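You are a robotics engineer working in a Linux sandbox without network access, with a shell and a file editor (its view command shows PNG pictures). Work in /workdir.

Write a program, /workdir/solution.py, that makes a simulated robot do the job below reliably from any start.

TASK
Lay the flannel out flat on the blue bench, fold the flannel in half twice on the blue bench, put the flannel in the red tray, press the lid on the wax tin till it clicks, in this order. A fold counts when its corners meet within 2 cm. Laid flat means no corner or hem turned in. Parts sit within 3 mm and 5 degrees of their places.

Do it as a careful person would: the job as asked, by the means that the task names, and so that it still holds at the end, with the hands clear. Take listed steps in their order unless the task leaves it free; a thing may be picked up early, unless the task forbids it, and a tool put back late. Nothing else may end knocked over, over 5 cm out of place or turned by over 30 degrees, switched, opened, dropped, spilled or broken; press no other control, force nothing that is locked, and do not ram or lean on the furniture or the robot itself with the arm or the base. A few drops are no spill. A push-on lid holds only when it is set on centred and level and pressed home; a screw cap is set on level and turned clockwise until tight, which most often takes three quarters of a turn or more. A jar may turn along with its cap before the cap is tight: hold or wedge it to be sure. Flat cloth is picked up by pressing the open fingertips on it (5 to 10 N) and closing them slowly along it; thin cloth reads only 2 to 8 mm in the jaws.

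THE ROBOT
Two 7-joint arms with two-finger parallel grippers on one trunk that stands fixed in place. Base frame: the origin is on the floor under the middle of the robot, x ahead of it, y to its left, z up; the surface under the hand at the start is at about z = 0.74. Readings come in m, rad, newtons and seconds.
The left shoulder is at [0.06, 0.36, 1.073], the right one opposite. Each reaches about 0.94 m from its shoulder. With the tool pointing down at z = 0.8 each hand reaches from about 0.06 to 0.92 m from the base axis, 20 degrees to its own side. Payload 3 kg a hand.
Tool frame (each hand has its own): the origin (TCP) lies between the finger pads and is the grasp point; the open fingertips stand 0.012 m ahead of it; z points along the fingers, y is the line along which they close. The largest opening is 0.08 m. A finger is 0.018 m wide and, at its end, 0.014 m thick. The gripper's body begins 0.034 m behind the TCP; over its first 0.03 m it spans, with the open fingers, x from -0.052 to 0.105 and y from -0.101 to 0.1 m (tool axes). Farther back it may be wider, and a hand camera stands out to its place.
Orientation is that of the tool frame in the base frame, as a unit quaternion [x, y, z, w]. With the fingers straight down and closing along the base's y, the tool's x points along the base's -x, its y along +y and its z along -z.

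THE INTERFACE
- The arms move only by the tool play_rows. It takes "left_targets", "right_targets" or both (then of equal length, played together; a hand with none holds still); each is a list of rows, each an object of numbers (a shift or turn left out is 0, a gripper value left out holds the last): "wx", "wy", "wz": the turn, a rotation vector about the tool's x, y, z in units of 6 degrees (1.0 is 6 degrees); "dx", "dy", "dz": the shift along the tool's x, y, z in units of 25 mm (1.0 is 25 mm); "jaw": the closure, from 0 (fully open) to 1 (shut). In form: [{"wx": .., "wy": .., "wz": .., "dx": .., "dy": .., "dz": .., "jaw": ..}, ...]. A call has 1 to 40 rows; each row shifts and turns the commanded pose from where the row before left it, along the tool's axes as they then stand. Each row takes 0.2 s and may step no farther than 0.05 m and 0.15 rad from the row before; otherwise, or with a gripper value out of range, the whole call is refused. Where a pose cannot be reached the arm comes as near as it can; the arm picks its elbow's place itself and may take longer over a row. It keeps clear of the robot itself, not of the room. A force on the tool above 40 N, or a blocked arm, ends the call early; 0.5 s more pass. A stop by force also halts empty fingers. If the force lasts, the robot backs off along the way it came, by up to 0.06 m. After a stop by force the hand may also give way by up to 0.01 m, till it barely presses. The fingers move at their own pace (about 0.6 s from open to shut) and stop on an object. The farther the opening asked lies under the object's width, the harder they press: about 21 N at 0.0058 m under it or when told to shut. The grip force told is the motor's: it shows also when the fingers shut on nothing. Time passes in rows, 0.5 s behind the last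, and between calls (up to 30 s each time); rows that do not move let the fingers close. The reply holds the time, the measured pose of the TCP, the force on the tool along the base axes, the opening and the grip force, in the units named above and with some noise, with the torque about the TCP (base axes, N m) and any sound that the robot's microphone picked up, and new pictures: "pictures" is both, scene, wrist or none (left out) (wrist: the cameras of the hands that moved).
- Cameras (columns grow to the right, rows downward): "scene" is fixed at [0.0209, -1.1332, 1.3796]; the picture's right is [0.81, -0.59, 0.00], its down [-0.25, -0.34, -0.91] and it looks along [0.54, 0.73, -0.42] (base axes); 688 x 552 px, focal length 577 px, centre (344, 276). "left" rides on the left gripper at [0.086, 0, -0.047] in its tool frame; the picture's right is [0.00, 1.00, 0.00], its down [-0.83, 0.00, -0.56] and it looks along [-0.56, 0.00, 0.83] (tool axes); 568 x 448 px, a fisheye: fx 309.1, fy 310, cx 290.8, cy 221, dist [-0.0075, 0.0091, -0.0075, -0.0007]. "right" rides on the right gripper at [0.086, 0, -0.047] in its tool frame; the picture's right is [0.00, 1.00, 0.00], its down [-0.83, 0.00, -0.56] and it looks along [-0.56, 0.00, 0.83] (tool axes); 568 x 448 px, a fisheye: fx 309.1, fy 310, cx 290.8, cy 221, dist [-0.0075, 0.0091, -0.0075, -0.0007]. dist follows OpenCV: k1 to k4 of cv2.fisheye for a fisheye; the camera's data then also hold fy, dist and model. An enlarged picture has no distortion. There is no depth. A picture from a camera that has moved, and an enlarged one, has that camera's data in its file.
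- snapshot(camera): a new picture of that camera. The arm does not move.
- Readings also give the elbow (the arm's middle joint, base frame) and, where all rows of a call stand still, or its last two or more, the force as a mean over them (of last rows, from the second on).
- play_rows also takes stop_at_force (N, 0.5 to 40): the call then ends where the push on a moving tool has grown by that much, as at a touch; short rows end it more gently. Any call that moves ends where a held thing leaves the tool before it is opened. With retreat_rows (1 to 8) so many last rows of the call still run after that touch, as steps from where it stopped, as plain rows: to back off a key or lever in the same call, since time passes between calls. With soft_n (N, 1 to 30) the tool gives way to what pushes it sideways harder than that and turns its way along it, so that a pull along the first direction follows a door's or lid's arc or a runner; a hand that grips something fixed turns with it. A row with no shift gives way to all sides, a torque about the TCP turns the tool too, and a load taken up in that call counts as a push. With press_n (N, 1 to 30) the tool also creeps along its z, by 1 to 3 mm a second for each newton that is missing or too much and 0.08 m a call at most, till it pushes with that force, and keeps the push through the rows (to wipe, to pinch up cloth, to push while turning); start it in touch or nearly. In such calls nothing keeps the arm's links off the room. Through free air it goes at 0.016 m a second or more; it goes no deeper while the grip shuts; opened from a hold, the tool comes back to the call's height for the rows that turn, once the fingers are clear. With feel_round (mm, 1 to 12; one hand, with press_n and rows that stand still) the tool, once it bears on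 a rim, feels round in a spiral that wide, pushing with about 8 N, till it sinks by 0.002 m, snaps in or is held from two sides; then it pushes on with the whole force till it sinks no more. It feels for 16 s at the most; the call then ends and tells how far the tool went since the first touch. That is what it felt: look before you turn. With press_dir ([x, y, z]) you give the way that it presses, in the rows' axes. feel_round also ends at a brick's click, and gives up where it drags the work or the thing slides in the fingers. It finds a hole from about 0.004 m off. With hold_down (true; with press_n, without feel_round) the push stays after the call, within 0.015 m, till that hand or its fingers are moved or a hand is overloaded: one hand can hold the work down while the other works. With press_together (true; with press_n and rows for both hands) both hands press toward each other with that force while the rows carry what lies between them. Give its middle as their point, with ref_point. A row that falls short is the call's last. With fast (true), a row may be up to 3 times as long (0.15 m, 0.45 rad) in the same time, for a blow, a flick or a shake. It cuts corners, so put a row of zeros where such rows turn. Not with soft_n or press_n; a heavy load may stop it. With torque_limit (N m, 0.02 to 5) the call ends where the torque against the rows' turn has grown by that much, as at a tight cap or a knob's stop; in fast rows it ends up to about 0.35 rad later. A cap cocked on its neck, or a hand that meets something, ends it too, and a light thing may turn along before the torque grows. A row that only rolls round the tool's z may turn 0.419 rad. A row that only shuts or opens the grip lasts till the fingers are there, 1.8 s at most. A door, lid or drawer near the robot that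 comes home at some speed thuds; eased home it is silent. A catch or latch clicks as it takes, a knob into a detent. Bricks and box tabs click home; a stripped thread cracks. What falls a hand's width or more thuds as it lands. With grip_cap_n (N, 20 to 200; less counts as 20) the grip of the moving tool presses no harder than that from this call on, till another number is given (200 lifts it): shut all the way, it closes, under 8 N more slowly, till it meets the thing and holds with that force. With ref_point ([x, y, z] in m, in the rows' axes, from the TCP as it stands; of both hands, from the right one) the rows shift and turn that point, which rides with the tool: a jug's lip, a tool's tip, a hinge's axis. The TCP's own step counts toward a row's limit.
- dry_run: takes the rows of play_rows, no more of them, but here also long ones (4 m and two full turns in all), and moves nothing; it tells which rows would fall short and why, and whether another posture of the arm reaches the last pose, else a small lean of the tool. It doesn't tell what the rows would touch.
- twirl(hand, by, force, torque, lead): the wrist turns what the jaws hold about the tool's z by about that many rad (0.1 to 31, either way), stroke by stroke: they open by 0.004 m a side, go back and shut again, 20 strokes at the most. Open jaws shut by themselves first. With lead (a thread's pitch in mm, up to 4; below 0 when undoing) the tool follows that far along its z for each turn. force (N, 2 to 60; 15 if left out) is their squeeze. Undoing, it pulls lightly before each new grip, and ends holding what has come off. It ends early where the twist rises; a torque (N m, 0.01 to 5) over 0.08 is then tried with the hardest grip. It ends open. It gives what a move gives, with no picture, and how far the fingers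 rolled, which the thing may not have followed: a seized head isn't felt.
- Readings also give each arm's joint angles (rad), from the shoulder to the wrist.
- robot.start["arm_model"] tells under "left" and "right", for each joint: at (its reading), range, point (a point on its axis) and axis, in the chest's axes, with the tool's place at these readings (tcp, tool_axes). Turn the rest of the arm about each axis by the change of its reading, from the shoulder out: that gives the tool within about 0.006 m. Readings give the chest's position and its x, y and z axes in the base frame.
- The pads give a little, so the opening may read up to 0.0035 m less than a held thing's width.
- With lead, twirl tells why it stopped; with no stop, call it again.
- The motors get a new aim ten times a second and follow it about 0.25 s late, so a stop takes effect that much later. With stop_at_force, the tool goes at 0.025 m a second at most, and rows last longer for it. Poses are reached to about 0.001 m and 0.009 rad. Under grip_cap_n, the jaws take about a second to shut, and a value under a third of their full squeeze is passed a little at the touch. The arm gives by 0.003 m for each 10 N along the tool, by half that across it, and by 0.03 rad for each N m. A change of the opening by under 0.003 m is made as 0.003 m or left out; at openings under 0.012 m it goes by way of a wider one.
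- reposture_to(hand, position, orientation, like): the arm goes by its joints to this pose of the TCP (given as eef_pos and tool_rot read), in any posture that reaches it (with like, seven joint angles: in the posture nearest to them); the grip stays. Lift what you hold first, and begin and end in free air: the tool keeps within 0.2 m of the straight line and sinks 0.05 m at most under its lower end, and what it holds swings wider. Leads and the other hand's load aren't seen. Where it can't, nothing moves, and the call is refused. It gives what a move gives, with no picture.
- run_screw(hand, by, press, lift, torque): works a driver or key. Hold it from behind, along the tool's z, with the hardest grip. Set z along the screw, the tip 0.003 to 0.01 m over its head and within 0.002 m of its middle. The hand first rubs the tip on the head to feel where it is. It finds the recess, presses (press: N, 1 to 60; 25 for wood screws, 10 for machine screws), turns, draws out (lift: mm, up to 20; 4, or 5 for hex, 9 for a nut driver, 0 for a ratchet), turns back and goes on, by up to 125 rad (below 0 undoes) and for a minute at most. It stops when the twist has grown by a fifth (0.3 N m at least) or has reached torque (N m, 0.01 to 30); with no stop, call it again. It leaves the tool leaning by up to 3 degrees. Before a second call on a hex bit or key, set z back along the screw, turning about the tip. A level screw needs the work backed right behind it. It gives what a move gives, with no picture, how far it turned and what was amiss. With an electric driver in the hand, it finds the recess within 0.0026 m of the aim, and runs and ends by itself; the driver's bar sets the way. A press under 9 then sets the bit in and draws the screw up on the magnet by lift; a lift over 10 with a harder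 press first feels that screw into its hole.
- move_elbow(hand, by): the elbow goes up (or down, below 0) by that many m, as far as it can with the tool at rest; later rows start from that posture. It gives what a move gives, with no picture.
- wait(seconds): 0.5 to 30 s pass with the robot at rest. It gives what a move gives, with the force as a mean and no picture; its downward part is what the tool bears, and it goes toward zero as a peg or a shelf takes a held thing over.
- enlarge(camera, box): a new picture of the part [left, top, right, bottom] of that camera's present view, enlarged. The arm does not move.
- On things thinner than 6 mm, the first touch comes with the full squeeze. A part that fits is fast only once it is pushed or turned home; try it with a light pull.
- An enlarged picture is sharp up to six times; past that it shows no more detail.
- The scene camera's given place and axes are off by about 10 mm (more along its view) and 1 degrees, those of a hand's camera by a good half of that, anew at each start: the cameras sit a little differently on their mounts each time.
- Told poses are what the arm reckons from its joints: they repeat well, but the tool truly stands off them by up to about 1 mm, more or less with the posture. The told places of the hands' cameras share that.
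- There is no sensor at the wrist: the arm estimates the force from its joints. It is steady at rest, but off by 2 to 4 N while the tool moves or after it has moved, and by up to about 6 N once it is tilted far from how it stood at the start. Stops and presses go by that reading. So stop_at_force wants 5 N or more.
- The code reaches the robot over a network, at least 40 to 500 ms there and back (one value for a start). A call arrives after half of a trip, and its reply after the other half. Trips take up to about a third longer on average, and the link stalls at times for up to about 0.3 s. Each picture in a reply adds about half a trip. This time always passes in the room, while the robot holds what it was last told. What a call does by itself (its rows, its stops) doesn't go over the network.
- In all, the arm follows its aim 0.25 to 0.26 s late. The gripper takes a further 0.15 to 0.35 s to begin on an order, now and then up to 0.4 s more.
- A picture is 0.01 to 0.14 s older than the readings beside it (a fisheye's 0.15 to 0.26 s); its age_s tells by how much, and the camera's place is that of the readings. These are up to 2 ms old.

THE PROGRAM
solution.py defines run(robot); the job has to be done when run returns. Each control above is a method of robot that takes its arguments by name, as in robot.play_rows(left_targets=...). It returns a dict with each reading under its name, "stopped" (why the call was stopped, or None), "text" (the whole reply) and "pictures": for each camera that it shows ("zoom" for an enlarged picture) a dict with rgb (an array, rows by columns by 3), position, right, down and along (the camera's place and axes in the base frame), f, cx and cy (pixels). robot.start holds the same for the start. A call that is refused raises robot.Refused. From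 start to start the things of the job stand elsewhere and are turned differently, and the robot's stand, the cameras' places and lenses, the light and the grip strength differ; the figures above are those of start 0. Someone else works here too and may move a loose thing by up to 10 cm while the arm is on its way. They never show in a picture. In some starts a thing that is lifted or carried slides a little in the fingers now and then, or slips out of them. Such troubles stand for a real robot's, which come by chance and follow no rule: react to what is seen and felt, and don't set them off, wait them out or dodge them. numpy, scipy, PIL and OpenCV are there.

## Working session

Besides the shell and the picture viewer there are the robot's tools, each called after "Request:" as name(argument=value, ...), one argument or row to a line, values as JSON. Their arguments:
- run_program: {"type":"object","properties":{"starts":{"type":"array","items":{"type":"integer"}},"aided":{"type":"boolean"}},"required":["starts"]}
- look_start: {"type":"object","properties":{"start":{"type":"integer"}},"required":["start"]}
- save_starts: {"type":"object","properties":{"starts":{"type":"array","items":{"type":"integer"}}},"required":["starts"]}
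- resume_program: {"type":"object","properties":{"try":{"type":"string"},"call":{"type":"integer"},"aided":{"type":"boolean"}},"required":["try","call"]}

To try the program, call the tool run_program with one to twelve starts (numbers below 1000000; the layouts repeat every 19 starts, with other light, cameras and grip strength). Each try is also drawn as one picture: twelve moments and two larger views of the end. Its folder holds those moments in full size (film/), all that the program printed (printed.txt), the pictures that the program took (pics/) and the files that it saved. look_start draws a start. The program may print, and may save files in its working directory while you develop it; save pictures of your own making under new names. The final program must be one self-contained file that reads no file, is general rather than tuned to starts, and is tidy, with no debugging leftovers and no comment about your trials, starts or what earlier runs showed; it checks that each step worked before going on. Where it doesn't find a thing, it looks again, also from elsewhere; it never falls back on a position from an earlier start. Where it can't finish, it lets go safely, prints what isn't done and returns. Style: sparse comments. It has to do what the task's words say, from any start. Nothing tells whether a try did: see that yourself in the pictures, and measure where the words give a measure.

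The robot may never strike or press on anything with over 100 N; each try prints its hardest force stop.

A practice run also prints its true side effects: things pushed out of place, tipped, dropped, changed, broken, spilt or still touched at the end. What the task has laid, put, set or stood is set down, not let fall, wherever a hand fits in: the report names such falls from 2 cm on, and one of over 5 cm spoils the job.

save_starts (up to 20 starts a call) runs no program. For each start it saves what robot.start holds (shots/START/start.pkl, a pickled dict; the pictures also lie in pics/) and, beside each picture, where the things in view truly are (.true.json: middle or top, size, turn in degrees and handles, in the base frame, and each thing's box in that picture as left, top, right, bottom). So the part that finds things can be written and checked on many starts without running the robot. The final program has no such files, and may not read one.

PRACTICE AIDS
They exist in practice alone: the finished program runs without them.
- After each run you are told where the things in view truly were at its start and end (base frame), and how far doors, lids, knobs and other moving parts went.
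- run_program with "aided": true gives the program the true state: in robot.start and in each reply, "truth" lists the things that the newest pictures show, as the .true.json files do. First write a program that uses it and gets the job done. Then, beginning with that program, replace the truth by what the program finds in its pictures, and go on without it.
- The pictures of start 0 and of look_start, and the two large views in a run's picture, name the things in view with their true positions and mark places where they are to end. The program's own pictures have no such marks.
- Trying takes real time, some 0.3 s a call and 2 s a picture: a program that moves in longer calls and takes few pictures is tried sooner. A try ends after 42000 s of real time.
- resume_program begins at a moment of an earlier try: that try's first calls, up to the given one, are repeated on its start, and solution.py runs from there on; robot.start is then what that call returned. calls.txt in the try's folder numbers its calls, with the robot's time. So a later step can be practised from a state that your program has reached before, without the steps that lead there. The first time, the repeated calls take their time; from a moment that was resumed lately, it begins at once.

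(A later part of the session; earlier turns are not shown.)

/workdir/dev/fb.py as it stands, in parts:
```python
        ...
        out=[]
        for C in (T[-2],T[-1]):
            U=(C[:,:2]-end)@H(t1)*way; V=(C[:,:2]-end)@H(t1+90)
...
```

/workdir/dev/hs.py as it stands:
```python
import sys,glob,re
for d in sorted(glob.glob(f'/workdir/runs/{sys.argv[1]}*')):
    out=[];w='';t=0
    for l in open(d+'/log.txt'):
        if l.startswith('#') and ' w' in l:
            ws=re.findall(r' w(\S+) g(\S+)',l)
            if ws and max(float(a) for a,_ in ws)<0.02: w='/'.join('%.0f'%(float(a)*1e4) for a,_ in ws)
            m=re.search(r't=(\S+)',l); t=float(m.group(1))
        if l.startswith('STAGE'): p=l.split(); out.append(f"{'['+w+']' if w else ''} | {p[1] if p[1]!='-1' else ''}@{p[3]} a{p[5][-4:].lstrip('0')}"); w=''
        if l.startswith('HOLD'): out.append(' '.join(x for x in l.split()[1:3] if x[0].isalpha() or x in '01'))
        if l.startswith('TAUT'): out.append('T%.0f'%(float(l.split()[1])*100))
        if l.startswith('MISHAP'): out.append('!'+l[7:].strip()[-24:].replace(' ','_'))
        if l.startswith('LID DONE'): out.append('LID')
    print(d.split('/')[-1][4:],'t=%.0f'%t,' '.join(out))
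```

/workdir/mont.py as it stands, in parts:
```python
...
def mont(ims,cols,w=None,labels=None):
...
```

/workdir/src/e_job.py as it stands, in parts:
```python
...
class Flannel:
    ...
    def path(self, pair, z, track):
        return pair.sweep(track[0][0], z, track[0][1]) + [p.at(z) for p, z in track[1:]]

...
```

View /workdir/tmp/m.png

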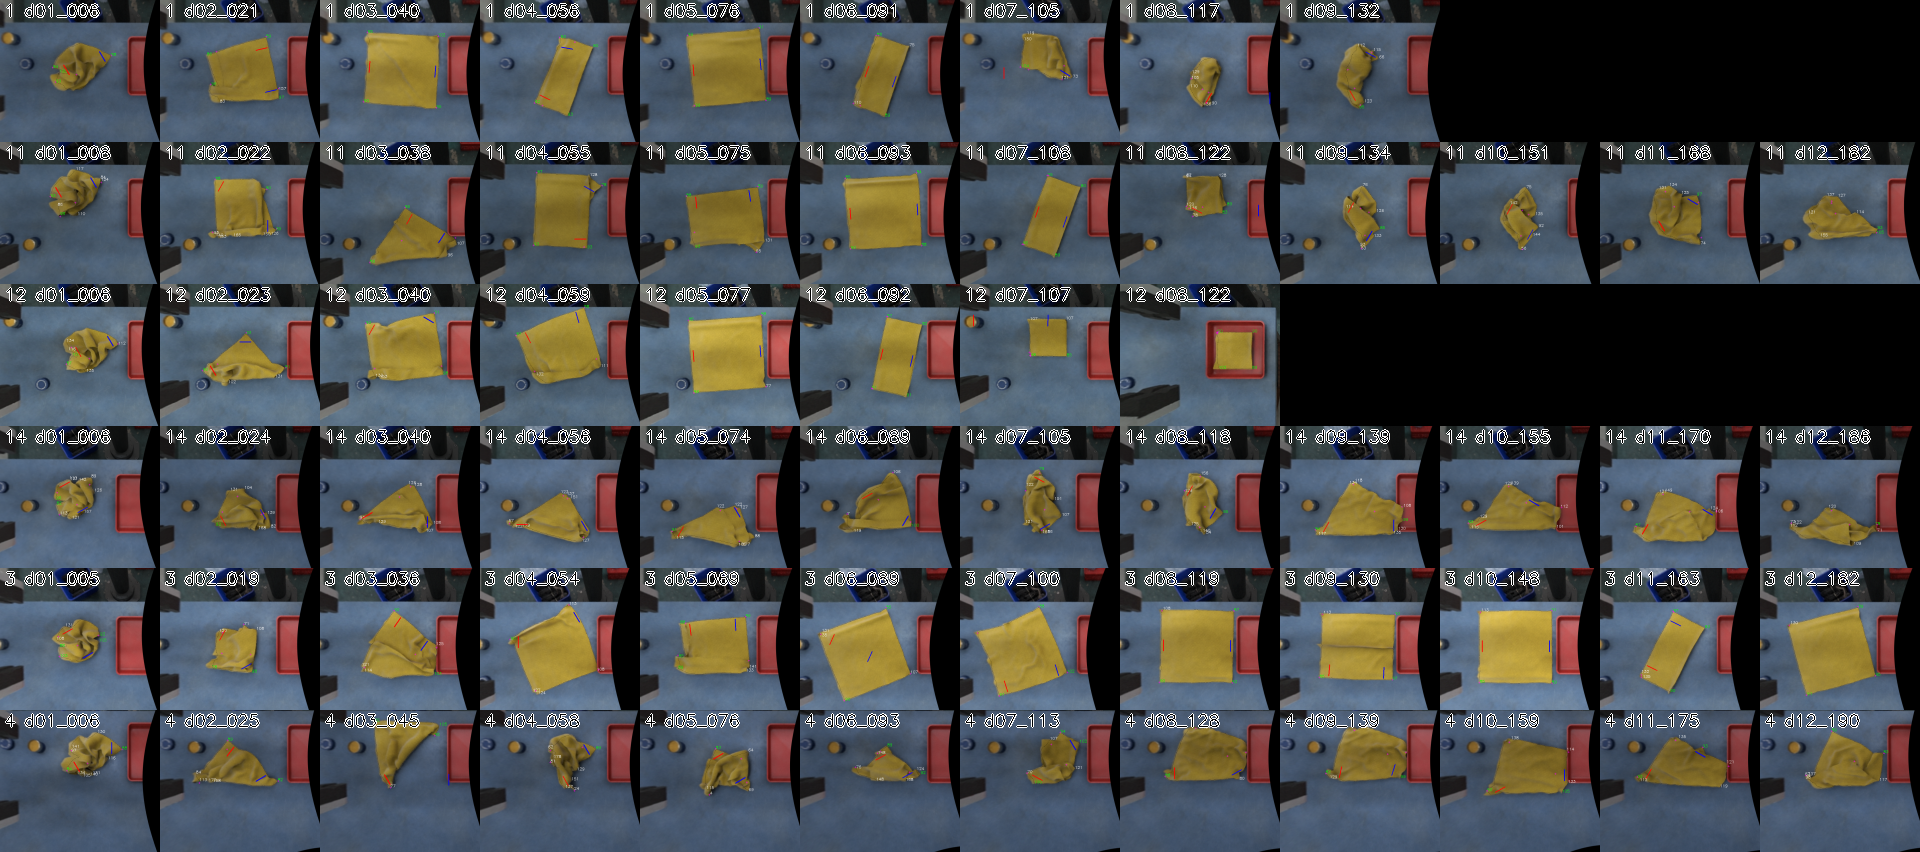

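```bash
cd /workdir; sed -i "s/if l.startswith('#') and ' w' in l:/if l.startswith('#') and ' t=' in l:/" dev/hs.py; sed -i 's/for C in (T\[-2\],T\[-1\])/for C in (T[1],T[-1])/' dev/fb.py; python3 dev/hs.py 019; python3 dev/fb.py 019 | cut -c1-170; python3 - <<'E'
import sys,glob,cv2
sys.path.insert(0,'/workdir'); from mont import mont
fs=[glob.glob(f'runs/019_start{s}/d{k:02d}*')[0] for s,k in ((1,3),(1,4),(1,5),(1,6),(11,6),(12,5),(3,9),(3,10))]
cv2.imwrite('tmp/m.png',mont(fs,4,480,[f[9:-4] for f in fs]))
E
```

```text
start1 t=379  | @5 a.33 rim T26 [17/27] | @20 a.66 hem T25 [23/21] | 0@39 a.98 fold 0 [23/23] | @55 a.47 whole T25 [21/21] | 0@75 a1.01 fold 0 [23/25] | 1@90 a.49 fold 1 [17/23] | @105 a.31 shake left  | @117 a.19 shake right  | @131 a.20 rim !an_arm_fell_short LID
start11 t=414  | @5 a.28 rim T22 [27/25] | @21 a.56 rim T39 [32/15] | @37 a.51 hem T18 [23/23] | @54 a.77 whole T24 [32/40] | @74 a.76 whole T25 [23/23] | 0@92 a.99 fold 0 [23/25] | 1@107 a.49 fold 1 [29/25] | @122 a.26 shake right  | @133 a.22 rim !_is_now_the_measured_one [25/34] | @150 a.23 rim T16 [23/25] | @166 a.39 rim T25 LID
start12 t=342  | @5 a.28 rim T28 [29/36] | @19 a.40 rim T25 [22/25] | @39 a.79 rim T27 [22/25] | @58 a.80 whole T25 [22/22] | 0@76 a1.00 fold 0 [25/25] | 1@91 a.51 fold 1 [68/68] | 2@106 a.26 stow  | 3@122 a.24 LID
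start14 t=486  | @5 a.22 rim T22 [40/20] | @23 a.29 rim T25 [50/30] | @39 a.36 rim T36 [63/30] | @55 a.39 rim T35 [30/20] | @73 a.36 rim T27 [26/30] | @88 a.43 rim !and_has_lost_the_flannel [30/0] | @103 a.30 rim !an_arm_fell_short [26/30] | @117 a.30 rim T36 [23/26] | @138 a.56 rim T34 [30/40] | @154 a.49 rim T28 [102/69] | @169 a.54 rim T32 LID
start3 t=473  | @4 a.25 rim T20 [25/25] | @18 a.31 rim T31 [32/24] | @34 a.63 hem T20 [25/22] | @53 a.89 rim T30 [22/34] | @68 a.68 hem T21 [22/22] | @88 a.99 wipe [0/0] | @99 a.92 whole T26 [22/25] | 0@118 a1.01 fold 0 !a_pinch_has_missed [0/25] | @129 a.91 whole again T25 [24/22] | 0@147 a1.01 fold 0 [24/25] | @162 a.49 hem T24 LID
start4 t=521  | @5 a.27 rim T33 [20/37] | @24 a.38 hem T22 [22/42] | @45 a.43 shake right  | @57 a.24 rim !an_arm_fell_short [24/33] | @75 a.26 rim T25 [29/24] | @92 a.22 rim T18 [51/20] | @112 a.30 rim T28 [18/24] | @127 a.64 rim !a_pinch_has_missed [0/31] | @138 a.63 hem T26 [48/29] | @158 a.66 rim T31 [24/18] | @174 a.53 rim T27 LID
/019_start1 fold 0 way 1.0 w ['0.0023', '0.0023'] before u [-158.7 -163.2  161.8  165.5] v [-170.8  152.7 -166.4  167.7]
      hang z [34. 40. 36. 36.] v [-165.9  159.2 -163.8  170.4]  end u [-147.9 -141.9 -109.1  -69.8] v [-166.6  155.9 -165.3  159.7] z [1. 5. 1. 1.]
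/019_start1 fold 0 way 1.0 w ['0.0023', '0.0025'] before u [-162.9 -166.7  162.5  165.8] v [-165.8  161.8 -163.8  164.2]
      hang z [37. 36. 40. 34.] v [-164.9  165.3 -165.1  164.7]  end u [-141.  -149.6 -108.5 -139. ] v [-165.2  162.6 -164.   165.4] z [1. 6. 1. 1.]
/019_start1 fold 1 way -1.0 w ['0.0017', '0.0023'] before u [-156.8 -155.8  171.1  173.8] v [-75.8 -43.3 -82.6 -71.9]
      hang z [39.  7. 38.  1.] v [-62.  82. -94.  74.]  end u [-144. -190. -133. -127.] v [-60.  94. -98. 103.] z [3. 1. 1. 1.]
019_start11 fold 0 way 1.0 w ['0.0023', '0.0025'] before u [-164.6 -168.5  161.3  166.3] v [-167.3  160.7 -163.2  162.1]
      hang z [35. 34. 37. 35.] v [-167.1  166.8 -164.4  164.7]  end u [-148.2 -148.2 -140.3 -141.9] v [-168.9  167.4 -167.1  167.6] z [1. 1. 1. 1.]
019_start11 fold 1 way -1.0 w ['0.0029', '0.0025'] before u [-162.5 -160.7  173.8  173.9] v [-82.3 -74.5 -81.2 -74.8]
      hang z [52. 14. 41.  2.] v [-19.5   9.5 -26.5  36.5]  end u [-130. -167. -120. -124.] v [-69. -52. -81.  -7.] z [3. 1. 1. 1.]
019_start12 fold 0 way 1.0 w ['0.0025', '0.0025'] before u [-165.9 -164.5  169.1  164.1] v [-164.1  170.7 -163.4  166.8]
      hang z [35. 35. 35. 38.] v [-166.9  168.4 -166.6  165. ]  end u [-144.3 -145.4 -141.9 -142.1] v [-167.7  169.5 -169.2  168.1] z [2. 3. 1. 1.]
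019_start12 fold 1 way -1.0 w ['0.0068', '0.0068'] before u [-161.5 -163.   175.6  174.3] v [-79.8 -77.5 -83.2 -79.8]
      hang z [36. 32. 34. 31.] v [ 2.  1. -5.  2.]  end u [-153. -152. -137. -142.] v [-81. -82. -86. -80.] z [4. 3. 1. 2.]
/019_start3 HOLD fold 0 ['MISHAP a pinch has missed']
/019_start3 fold 0 way 1.0 w ['0.0024', '0.0025'] before u [-155.3 -162.9  166.7  171.1] v [-162.5  165.6 -166.8  165.2]
      hang z [41. 34. 35. 35.] v [-160.8  165.3 -169.6  165.1]  end u [-142.7 -153.1 -138.5 -147.7] v [-159.7  166.6 -169.9  165. ] z [14.  3.  1.  1.]
```

View /workdir/tmp/m.png

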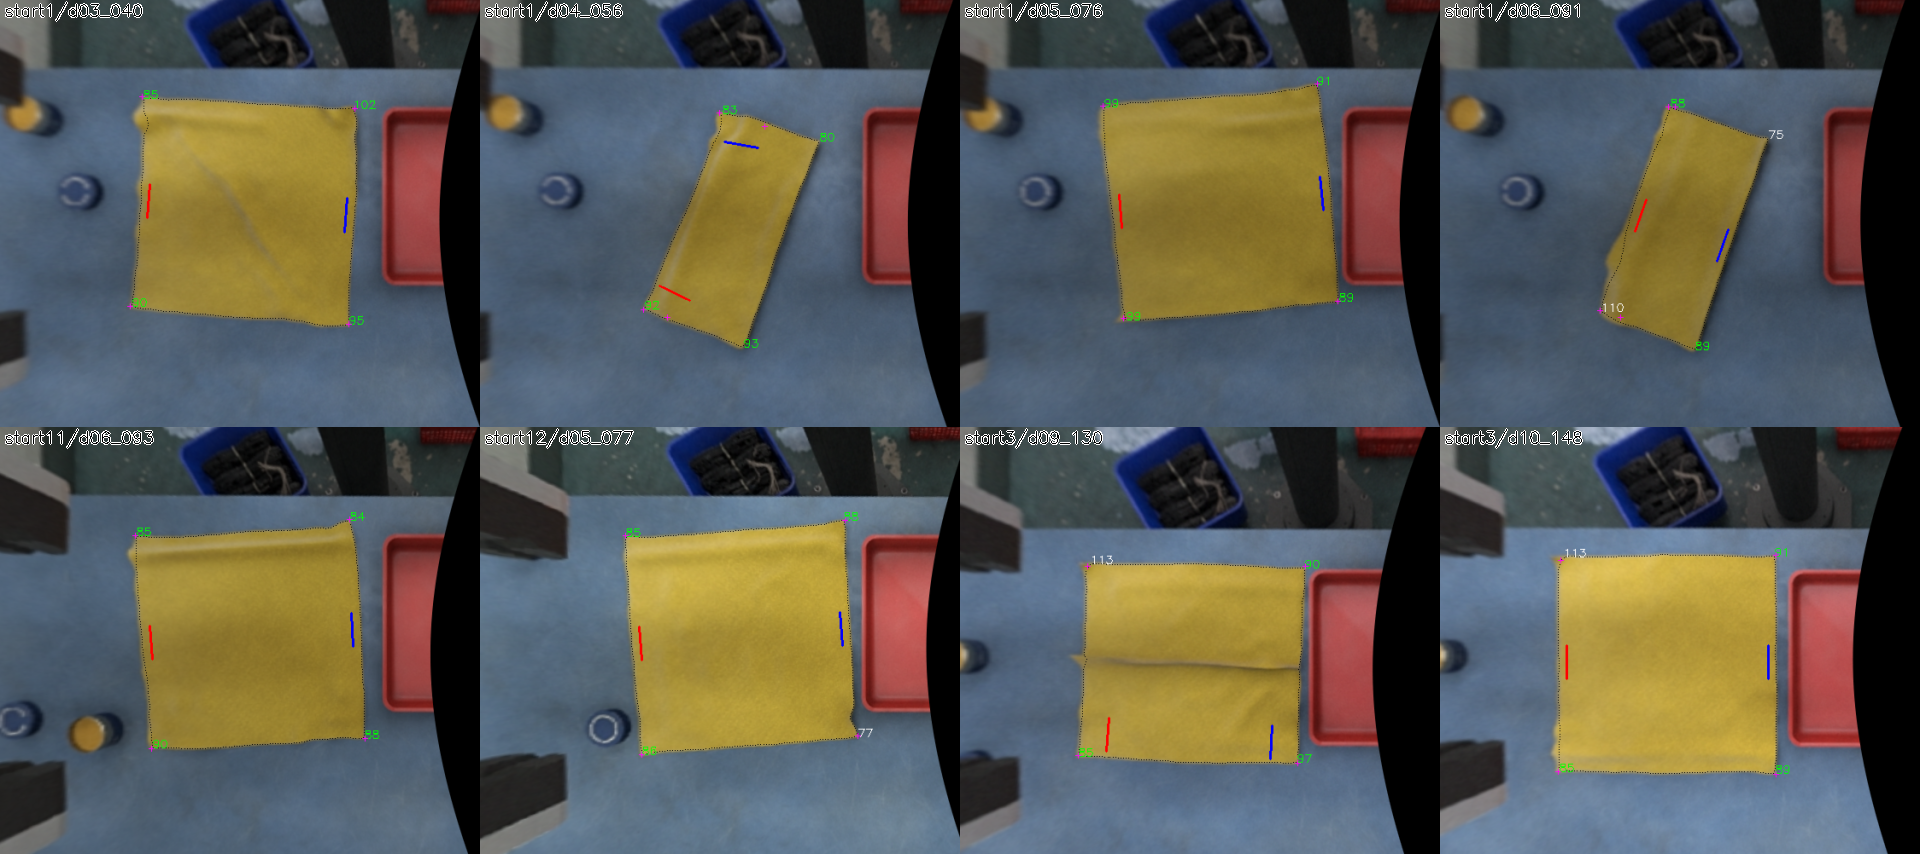

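```bash
cd /workdir; cat > dev/ds.py <<'E'
import sys,glob,cv2
sys.path.insert(0,'/workdir'); from mont import mont
fs=sum((sorted(glob.glob(f'/workdir/runs/{r}/d[0-9]*.png')) for r in sys.argv[1:]),[])
ims=[cv2.imread(f)[40:440,90:500] for f in fs]
cv2.imwrite('/workdir/tmp/m.png',mont(ims,6,325,[f.split('start')[1][:-4] for f in fs]))
E
python3 dev/ds.py 019_start14 019_start4
```

```text
(no output)
```

View /workdir/tmp/m.png

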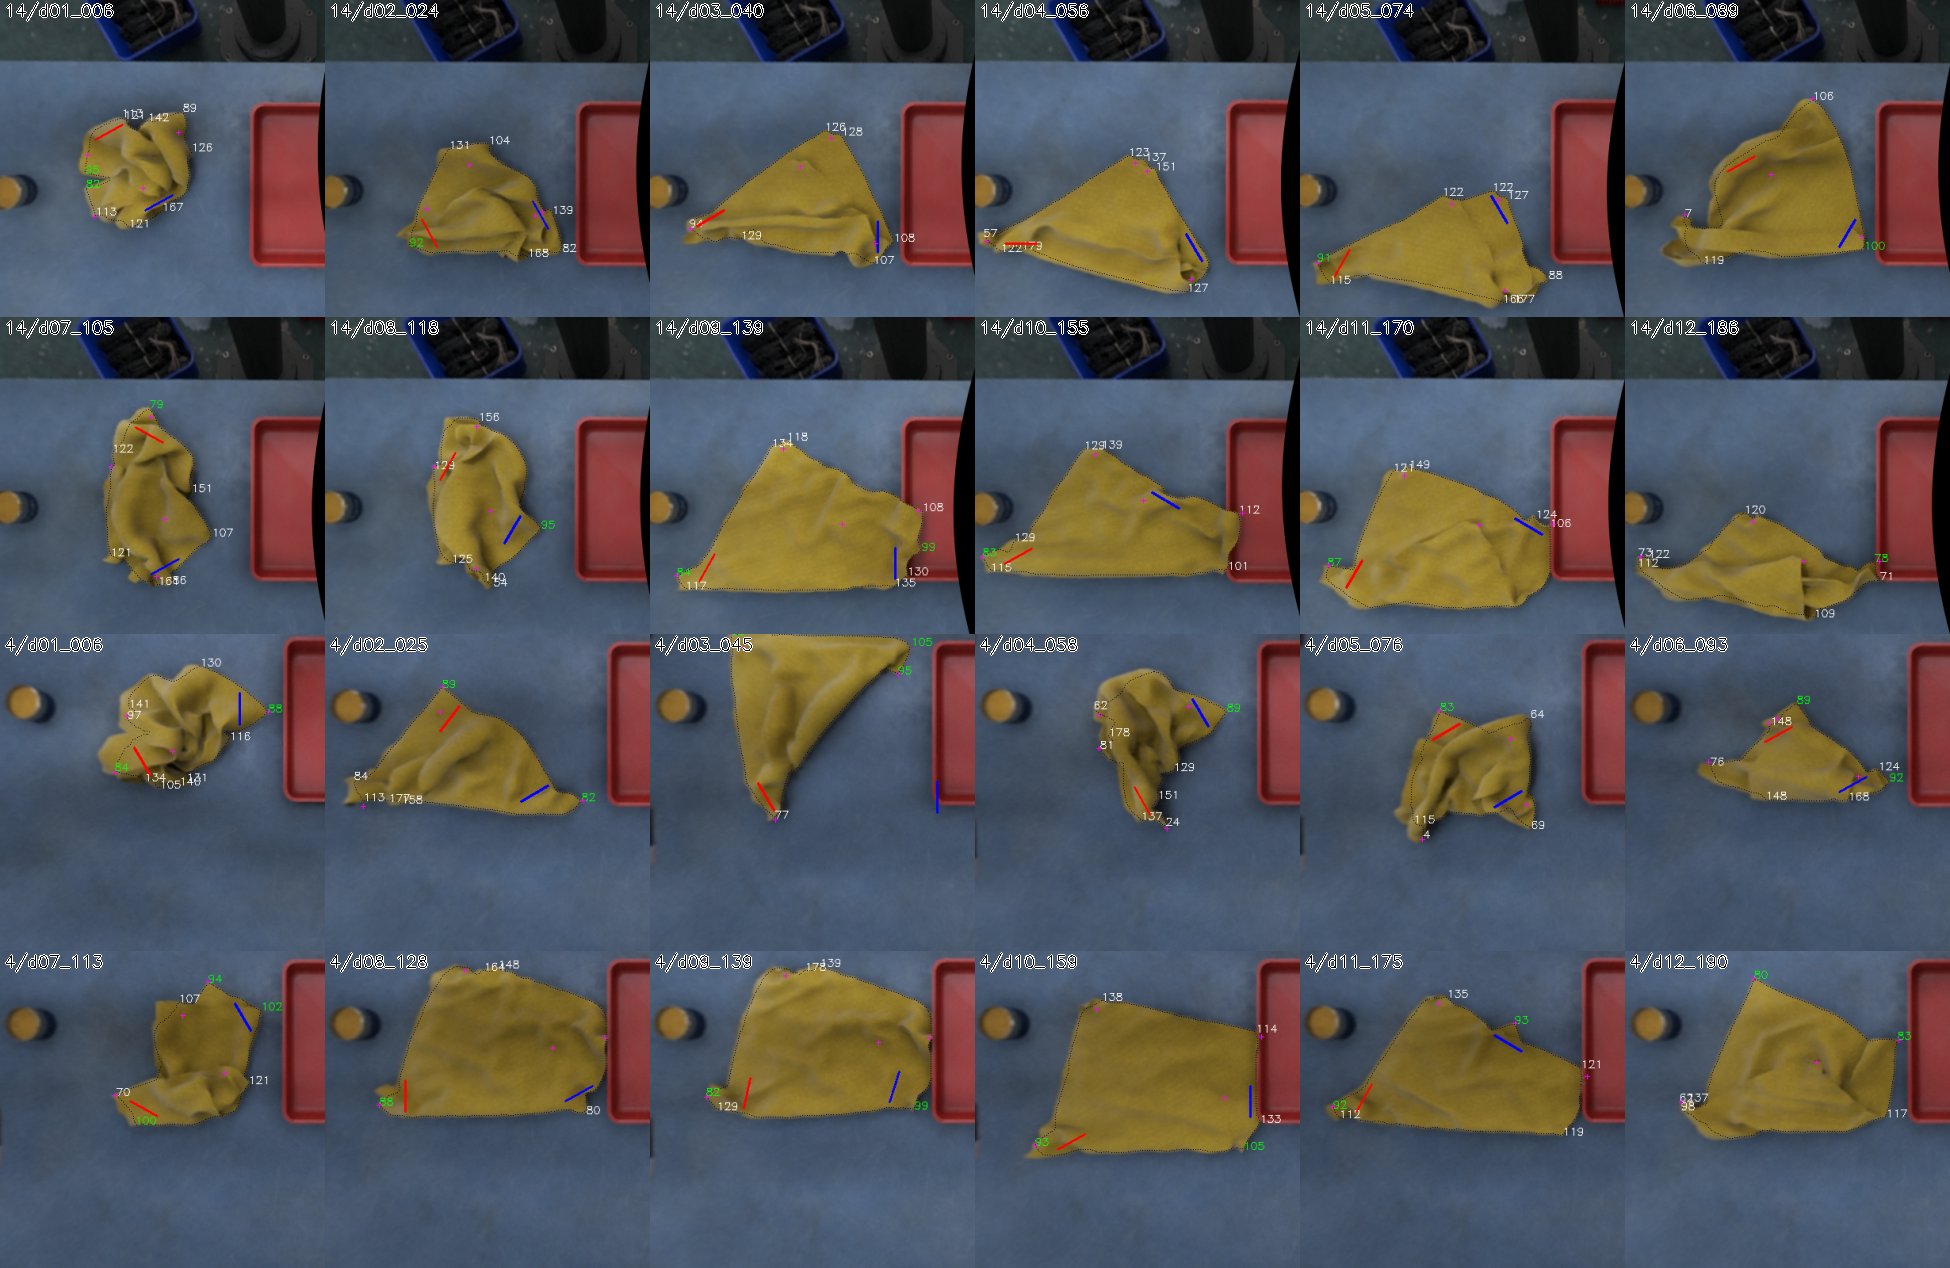

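```bash
cd /workdir; ls; wc -l src/* dev/*; cat src/a_core.py
```

```text
__pycache__
dev
mont.py
pics
runs
shots
solution.py
src
start0
tmp
   307 src/a_core.py
   164 src/b_vis.py
   217 src/c_find.py
   202 src/d_plan.py
   475 src/e_job.py
   143 src/f_lid.py
     2 dev/build.sh
    84 dev/col.py
    65 dev/cor.py
    12 dev/dm.py
     5 dev/ds.py
    19 dev/e1.py
    15 dev/e2.py
    33 dev/e3.py
    15 dev/e4.py
    36 dev/e5.py
    56 dev/ex.py
    15 dev/fa.py
    18 dev/fake.py
    84 dev/fakebot.py
    24 dev/fb.py
     2 dev/fk.sh
    14 dev/hs.py
    38 dev/l1.py
    21 dev/lay.py
     2 dev/lg.sh
   107 dev/lib0.py
     0 dev/log.txt
    12 dev/m1.py
    12 dev/m2.py
    18 dev/p1.py
    23 dev/p2.py
    23 dev/q1.py
     6 dev/show.py
    15 dev/t1.py
    24 dev/t2.py
    26 dev/t3.py
    14 dev/t4.py
    22 dev/t5.py
    15 dev/t6.py
    10 dev/t7.py
     5 dev/t8.py
    16 dev/t9.py
     9 dev/tl.py
    18 dev/tv.py
    71 dev/vis.py
     6 dev/which.py
    35 dev/x1.py
    17 dev/x2.py
    19 dev/x3.py
    23 dev/x4.py
    28 dev/x5.py
    22 dev/x6.py
    68 dev/xl.py
    17 dev/zc.py
  2749 total
"""Spread a flannel, fold it twice, put it in the tray and press the lid on the wax tin."""
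from contextlib import suppress

import cv2
import numpy as np
from scipy.ndimage import gaussian_filter1d, maximum_filter1d
from scipy.optimize import least_squares
from scipy.spatial.transform import Rotation
import time, pickle  # DBG
LOG = open('log.txt', 'a')  # DBG
def log(*a): print(*a, file=LOG, flush=True)  # DBG
np.set_printoptions(precision=4, suppress=True, linewidth=200, legacy='1.25')  # DBG

HANDS = ('left', 'right')
SIDE = {'left': 1, 'right': -1}
SHOULDER = {'left': np.array([0.06, 0.36, 1.073]), 'right': np.array([0.06, -0.36, 1.073])}

BENCH, BENCH_DEPTH = 0.74, 0.675
TOUCH = BENCH + 0.014
CLOTH = 0.33
PINCH, GATHER = 0.045, 0.021
TRAY_RIM, TRAY_FLOOR, TRAY_SIZE = 0.03, 0.004, 0.245
TIN_HEIGHT, TIN_RADIUS = 0.027, 0.026
LID_HEIGHT, LID_RADIUS, LID_RING = 0.012, 0.028, 0.019


class GiveUp(Exception):
    pass


class Mishap(Exception):
    """A step went wrong; the robot has to let go and look again."""


# ---------------------------------------------------------------- geometry

def norm(v):
    return np.linalg.norm(v, axis=-1)


def unit(v):
    v = np.asarray(v, float)
    return v / (norm(v)[..., None] + 1e-12)


def cross(a, b):
    return a[..., 0] * b[..., 1] - a[..., 1] * b[..., 0]


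def heading(degrees):
    a = np.radians(degrees)
    return np.stack([np.cos(a), np.sin(a)], -1)


def bearing(v):
    return np.degrees(np.arctan2(v[..., 1], v[..., 0]))


def wrap(angle, period=360.0):
    return (angle + period / 2) % period - period / 2


def fit_line(points):
    """Middle, direction (from first to last) and scatter of points."""
    middle = points.mean(0)
    _, s, vt = np.linalg.svd(points - middle, full_matrices=False)
    return middle, vt[0] * np.sign(vt[0] @ (points[-1] - points[0])), s[1] / np.sqrt(len(points))


def meet(a, b):
    return a[0] + a[1] * cross(b[0] - a[0], b[1]) / (cross(a[1], b[1]) + 1e-9)


def to_segment(p, a, b):
    t = np.clip(((p - a) * (b - a)).sum(-1) / (((b - a) ** 2).sum(-1) + 1e-12), 0, 1)
    return norm(p - a - t[..., None] * (b - a))


# ---------------------------------------------------------------- arms

def pose(xy, z, yaw, lean=0.0):
    """Fingers down, or leaning ahead; at yaw 0 they close along y with the camera on the robot's side."""
    return np.array([xy[0], xy[1], z, yaw, lean], float)


def attitude(p):
    return Rotation.from_euler('YZY', [-p[4], p[3], 180], degrees=True)


def spare_reach(hand, xy, z, lean=0.0):
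    """How much farther the wrist could go from the shoulder, or toward it."""
    pointing = np.array([np.sin(np.radians(lean)), 0, -np.cos(np.radians(lean))])
    v = np.concatenate([xy, np.full(xy.shape[:-1] + (1,), z)], -1) - 0.207 * pointing - SHOULDER[hand]
    along = v @ pointing
    stretch = np.hypot(norm(v - along[..., None] * pointing) - 0.088, along)
    return np.minimum(0.715 - stretch, stretch - 0.195)


def easy_yaw(hand, xy):
    """The yaw in the middle of the wrist's range."""
    return bearing(xy - SHOULDER[hand][:2]) - 45 * SIDE[hand]


def yaw_ok(hand, p):
    return abs(p[3] - easy_yaw(hand, p[:2])) <= 145


def leaning(hand, p):
    """The pose, leaning as far as the arm needs to reach it; less is allowed near the bench."""
    leans = np.outer(np.arange(0, np.interp(p[2], [TOUCH + 0.01, TOUCH + 0.13], [1, 41]), 2), [1, -1]).ravel()
    return np.r_[p[:4], max(leans, key=lambda lean: min(spare_reach(hand, p[:2], p[2], lean), 0.015))]


def body_gap(a, b):
    """The gap between two grippers' bodies and cameras, seen from above."""
    def boxes(p):
        x, y = -heading(p[3]), heading(p[3] + 90)
        return [p[:2] + np.array([u * x + v * y for u in us for v in (-w, w)])
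                for us, w in (((-0.052, 0.04), 0.102), ((0.0, 0.11), 0.04))]
    axes = heading(np.array([a[3], a[3] + 90, b[3], b[3] + 90])).T
    return min(np.maximum((p @ axes).min(0) - (q @ axes).max(0), (q @ axes).min(0) - (p @ axes).max(0)).max()
               for p in boxes(a) for q in boxes(b))


def arm_gap(left, right):
    """The least distance from one hand to the other arm, seen from above; below 0 where the arms cross."""
    sl, sr = (SHOULDER[h][:2] for h in HANDS)
    gap = np.minimum(to_segment(left, sr, right), to_segment(right, sl, left))
    return np.where((cross(right - sr, left - sr) > 0) | (cross(left - sl, right - sl) < 0), gap, -gap)


class Pair:
    """Two hands as one frame: middle, turn (0: the left hand lies along +y), span and each hand's yaw in it."""

    def __init__(self, middle, turn, span, yaws):
        self.middle, self.turn, self.span, self.yaws = np.array(middle[:2], float), turn, span, np.array(yaws, float)

    @classmethod
    def of(cls, left, right):
        turn = wrap(bearing(left[:2] - right[:2]) - 90)
        return cls((left[:2] + right[:2]) / 2, turn, norm(left[:2] - right[:2]), [left[3] - turn, right[3] - turn])

    def but(self, **changes):
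        return Pair(**{**vars(self), **changes})

    def slack(self):
        """How much cloth the two pinches draw from between the hands."""
        return GATHER * np.abs(np.cos(np.radians(self.yaws))).sum()

    def gap(self):
        return body_gap(*self.at(0).values())

    def like(self, other):
        return all(norm(a[:2] - b[:2]) < 0.02 and abs(a[3] - b[3]) < 20 for a, b in zip(self.at(0).values(), other.at(0).values()))

    def toward(self, other, share):
        return Pair(**{k: v + (vars(other)[k] - v) * share for k, v in vars(self).items()})

    def at(self, z):
        return {h: pose(self.middle + SIDE[h] * self.span / 2 * heading(self.turn + 90), z, self.turn + yaw)
                for h, yaw in zip(HANDS, self.yaws)}

    def clear(self):
        left, right = self.at(0).values()
        return self.gap() > 0.01 and arm_gap(left[:2], right[:2]) > 0.128 and yaw_ok('left', left) and yaw_ok('right', right)

    def sweep(self, other, z, other_z):
        """Poses on the way to another pair."""
        turns = np.abs(other.turn - self.turn + np.r_[0, other.yaws - self.yaws])
        shifts = [norm(a[:3] - b[:3]) for a, b in zip(self.at(z).values(), other.at(other_z).values())]
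        n = int(max(turns.max() / 8, max(shifts) / 0.043)) + 1
        return [self.toward(other, k / n).at(z + (other_z - z) * k / n) for k in range(1, n + 1)]


class Arms:
    def __init__(self, robot):
        self.robot = robot
        self.state = dict(robot.start)
        self.clicked = False
        self.count = 0  # DBG

    def call(self, name, **arguments):
        t = time.time()  # DBG
        reply = getattr(self.robot, name)(**arguments)
        self.state.update(reply)
        self.clicked |= any(sound in reply['text'] for sound in ('heard: snap', 'heard: click'))
        self.count += 1  # DBG
        s = self.state  # DBG
        log(f"#{self.count} {name} t={s['t']} real={time.time() - t:.1f} stop={str(reply.get('stopped'))[:150]}", *[f"{h[0]}:{self.pose(h)} F{s[h + '_contact_force']} w{s[h + '_grip_width']} g{s[h + '_gripper_force']}" for h in HANDS], *[np.round(s[h + '_joint angles'], 1) for h in HANDS if reply['pictures'] or name == 'reposture_to'])  # DBG
        [log('    TRUE', o['own_corners'], o['lies_open'], o['top_z']) for o in reply.get('truth') or [] if o['name'] == 'flannel' and reply['pictures']]  # DBG
        [log('    TEXT', l[:300]) for l in reply['text'].splitlines() if any(w in l for w in ('sound', 'click', 'thud', 'heard', 'felt', 'short', 'slid'))]  # DBG
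        self.truth = {**getattr(self, 'truth', {}), **{o['name']: o for o in reply.get('truth') or []}}  # DBG
        return reply

    def place(self, hand):
        return np.array(self.state[hand + '_eef_pos'], float)

    def rotation(self, hand):
        return Rotation.from_quat(self.state[hand + '_tool_rot'])

    def width(self, hand):
        return self.state[hand + '_grip_width']

    def force(self, hand):
        return np.array(self.state[hand + '_contact_force'], float)

    def pose(self, hand):
        pointing = self.rotation(hand).apply([0, 0, 1])
        lean = np.degrees(np.arctan2(pointing[0], -pointing[2]))
        closing = (Rotation.from_euler('y', lean, degrees=True) * self.rotation(hand)).apply([0, 1, 0])
        easy = easy_yaw(hand, self.place(hand)[:2])
        return np.r_[self.place(hand), wrap(bearing(closing) - 90 - easy) + easy, lean]

    def pair(self):
        return Pair.of(*map(self.pose, HANDS))

    def height(self):
        return np.mean([self.place(h)[2] for h in HANDS])

    def rows(self, path, step=0.047, twist=8.3):
        """Rows for each hand along a list of {hand: pose}."""
        last = {h: self.pose(h) for h in path[0]}
        at = {h: (self.place(h), self.rotation(h)) for h in last}
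        rows = {h: [] for h in last}
        for goal in path:
            n = max(max(norm(goal[h][:3] - last[h][:3]) / step, norm(goal[h][3:] - last[h][3:]) / twist) for h in last)
            n = max(1, int(np.ceil(n)))
            for h in last:
                for k in range(1, n + 1):
                    p = last[h] + (goal[h] - last[h]) * k / n
                    back = at[h][1].inv()
                    shift = back.apply(p[:3] - at[h][0]) / 0.025
                    turn = (back * attitude(p)).as_rotvec(degrees=True) / 6
                    turn *= min(1, 1.03 * twist / 6 / (norm(turn) + 1e-9))
                    rows[h].append(dict(zip(('dx', 'dy', 'dz', 'wx', 'wy', 'wz'), map(float, (*shift, *turn)))))
                    at[h] = (p[:3], at[h][1] * Rotation.from_rotvec(turn * 6, degrees=True))
            last = goal
        return rows

    def play(self, rows, pictures=None, **options):
        n = len(next(iter(rows.values())))
        for first in range(0, n, 40):
            if pictures and first + 40 >= n:
                options['pictures'] = pictures
            reply = self.call('play_rows', **{h + '_targets': r[first:first + 40] for h, r in rows.items()}, **options)
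            if reply['stopped']:
                break
        return reply

    def move(self, *path, step=0.047, opening=None, rest=0, **options):
        """Goes along a list of {hand: pose}; the reply counts as stopped where the hands fell short."""
        rows = self.rows([{h: leaning(h, p) for h, p in goal.items()} for goal in path], step)
        for r in rows.values():
            r += [dict(dx=0.0) for _ in range(rest)]
            if opening is not None:
                r[0]['jaw'] = closure(opening)
        reply = self.play(rows, **options)
        if not reply['stopped'] and max(norm(self.place(h) - p[:3]) for h, p in path[-1].items()) > 0.015:
            reply = {**reply, 'stopped': 'an arm fell short'}
        return reply

    def can(self, *path):
        """Whether the arms would get along a path."""
        path = path[::-(len(path) // 36 + 1)][::-1]
        rows = self.rows([{h: leaning(h, p) for h, p in goal.items()} for goal in path], 1.0, 170)
        reply = self.robot.dry_run(**{h + '_targets': r for h, r in rows.items()})
        self.count += 1  # DBG
        log(f'#{self.count} dry', len(path), reply['text'][:230].replace('\n', ' | '))  # DBG
        return 'fall short' not in reply['text']

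    def elbows_out(self):
        """Turns the shoulders outward, which keeps the forearms apart; the hands stay where they are."""
        for hand in HANDS:
            angles = np.array(self.state[hand + '_joint angles'], float)
            turn = -SIDE[hand] * np.radians(bearing(self.place(hand) - SHOULDER[hand])) - 0.8 - angles[0]
            if abs(turn) > 0.3:
                with suppress(self.robot.Refused):
                    self.call('reposture_to', hand=hand, like=(angles + [turn, 0, -turn, 0, 0, 0, 0]).tolist(),
                              position=self.place(hand).tolist(), orientation=self.rotation(hand).as_quat().tolist())

    def stay(self, hands, rows, **options):
        return self.play({h: [dict(dx=0.0)] * rows for h in hands}, **options)

    def jaws(self, hands, opening, **options):
        return self.play({h: [dict(jaw=closure(opening))] for h in hands}, **options)

    def jaws_beside(self, hands, opening, side, step=0.005):
        """Opens or shuts the jaws while the finger on one side stays where it is."""
        n = int(max(abs(opening - self.width(h)) for h in hands) / step) + 1
        rows = {}
        for h in hands:
            shift = np.sign(self.rotation(h).apply([0, 1, 0])[:2] @ side) * (self.width(h) - max(opening, 0.004)) / 2
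            openings = np.r_[np.linspace(self.width(h), opening, n + 1)[1:], opening]
            rows[h] = [dict(jaw=closure(o), dy=float(shift / n / 0.025 * (k > 0))) for k, o in enumerate(openings)]
        return self.play(rows, grip_cap_n=200)

    def slide(self, places, force):
        """Slides pressed fingertips to new places."""
        shifts = {h: np.r_[p[:2] - self.place(h)[:2], 0] for h, p in places.items()}
        n = int(max(map(norm, shifts.values())) / 0.005)
        if n:
            steps = {h: self.rotation(h).inv().apply(shift) / 0.025 / n for h, shift in shifts.items()}
            self.play({h: [dict(dx=float(d[0]), dy=float(d[1]))] * n for h, d in steps.items()}, press_n=force)


def closure(opening):
    return float(np.clip(1 - opening / 0.08, 0, 1))
```

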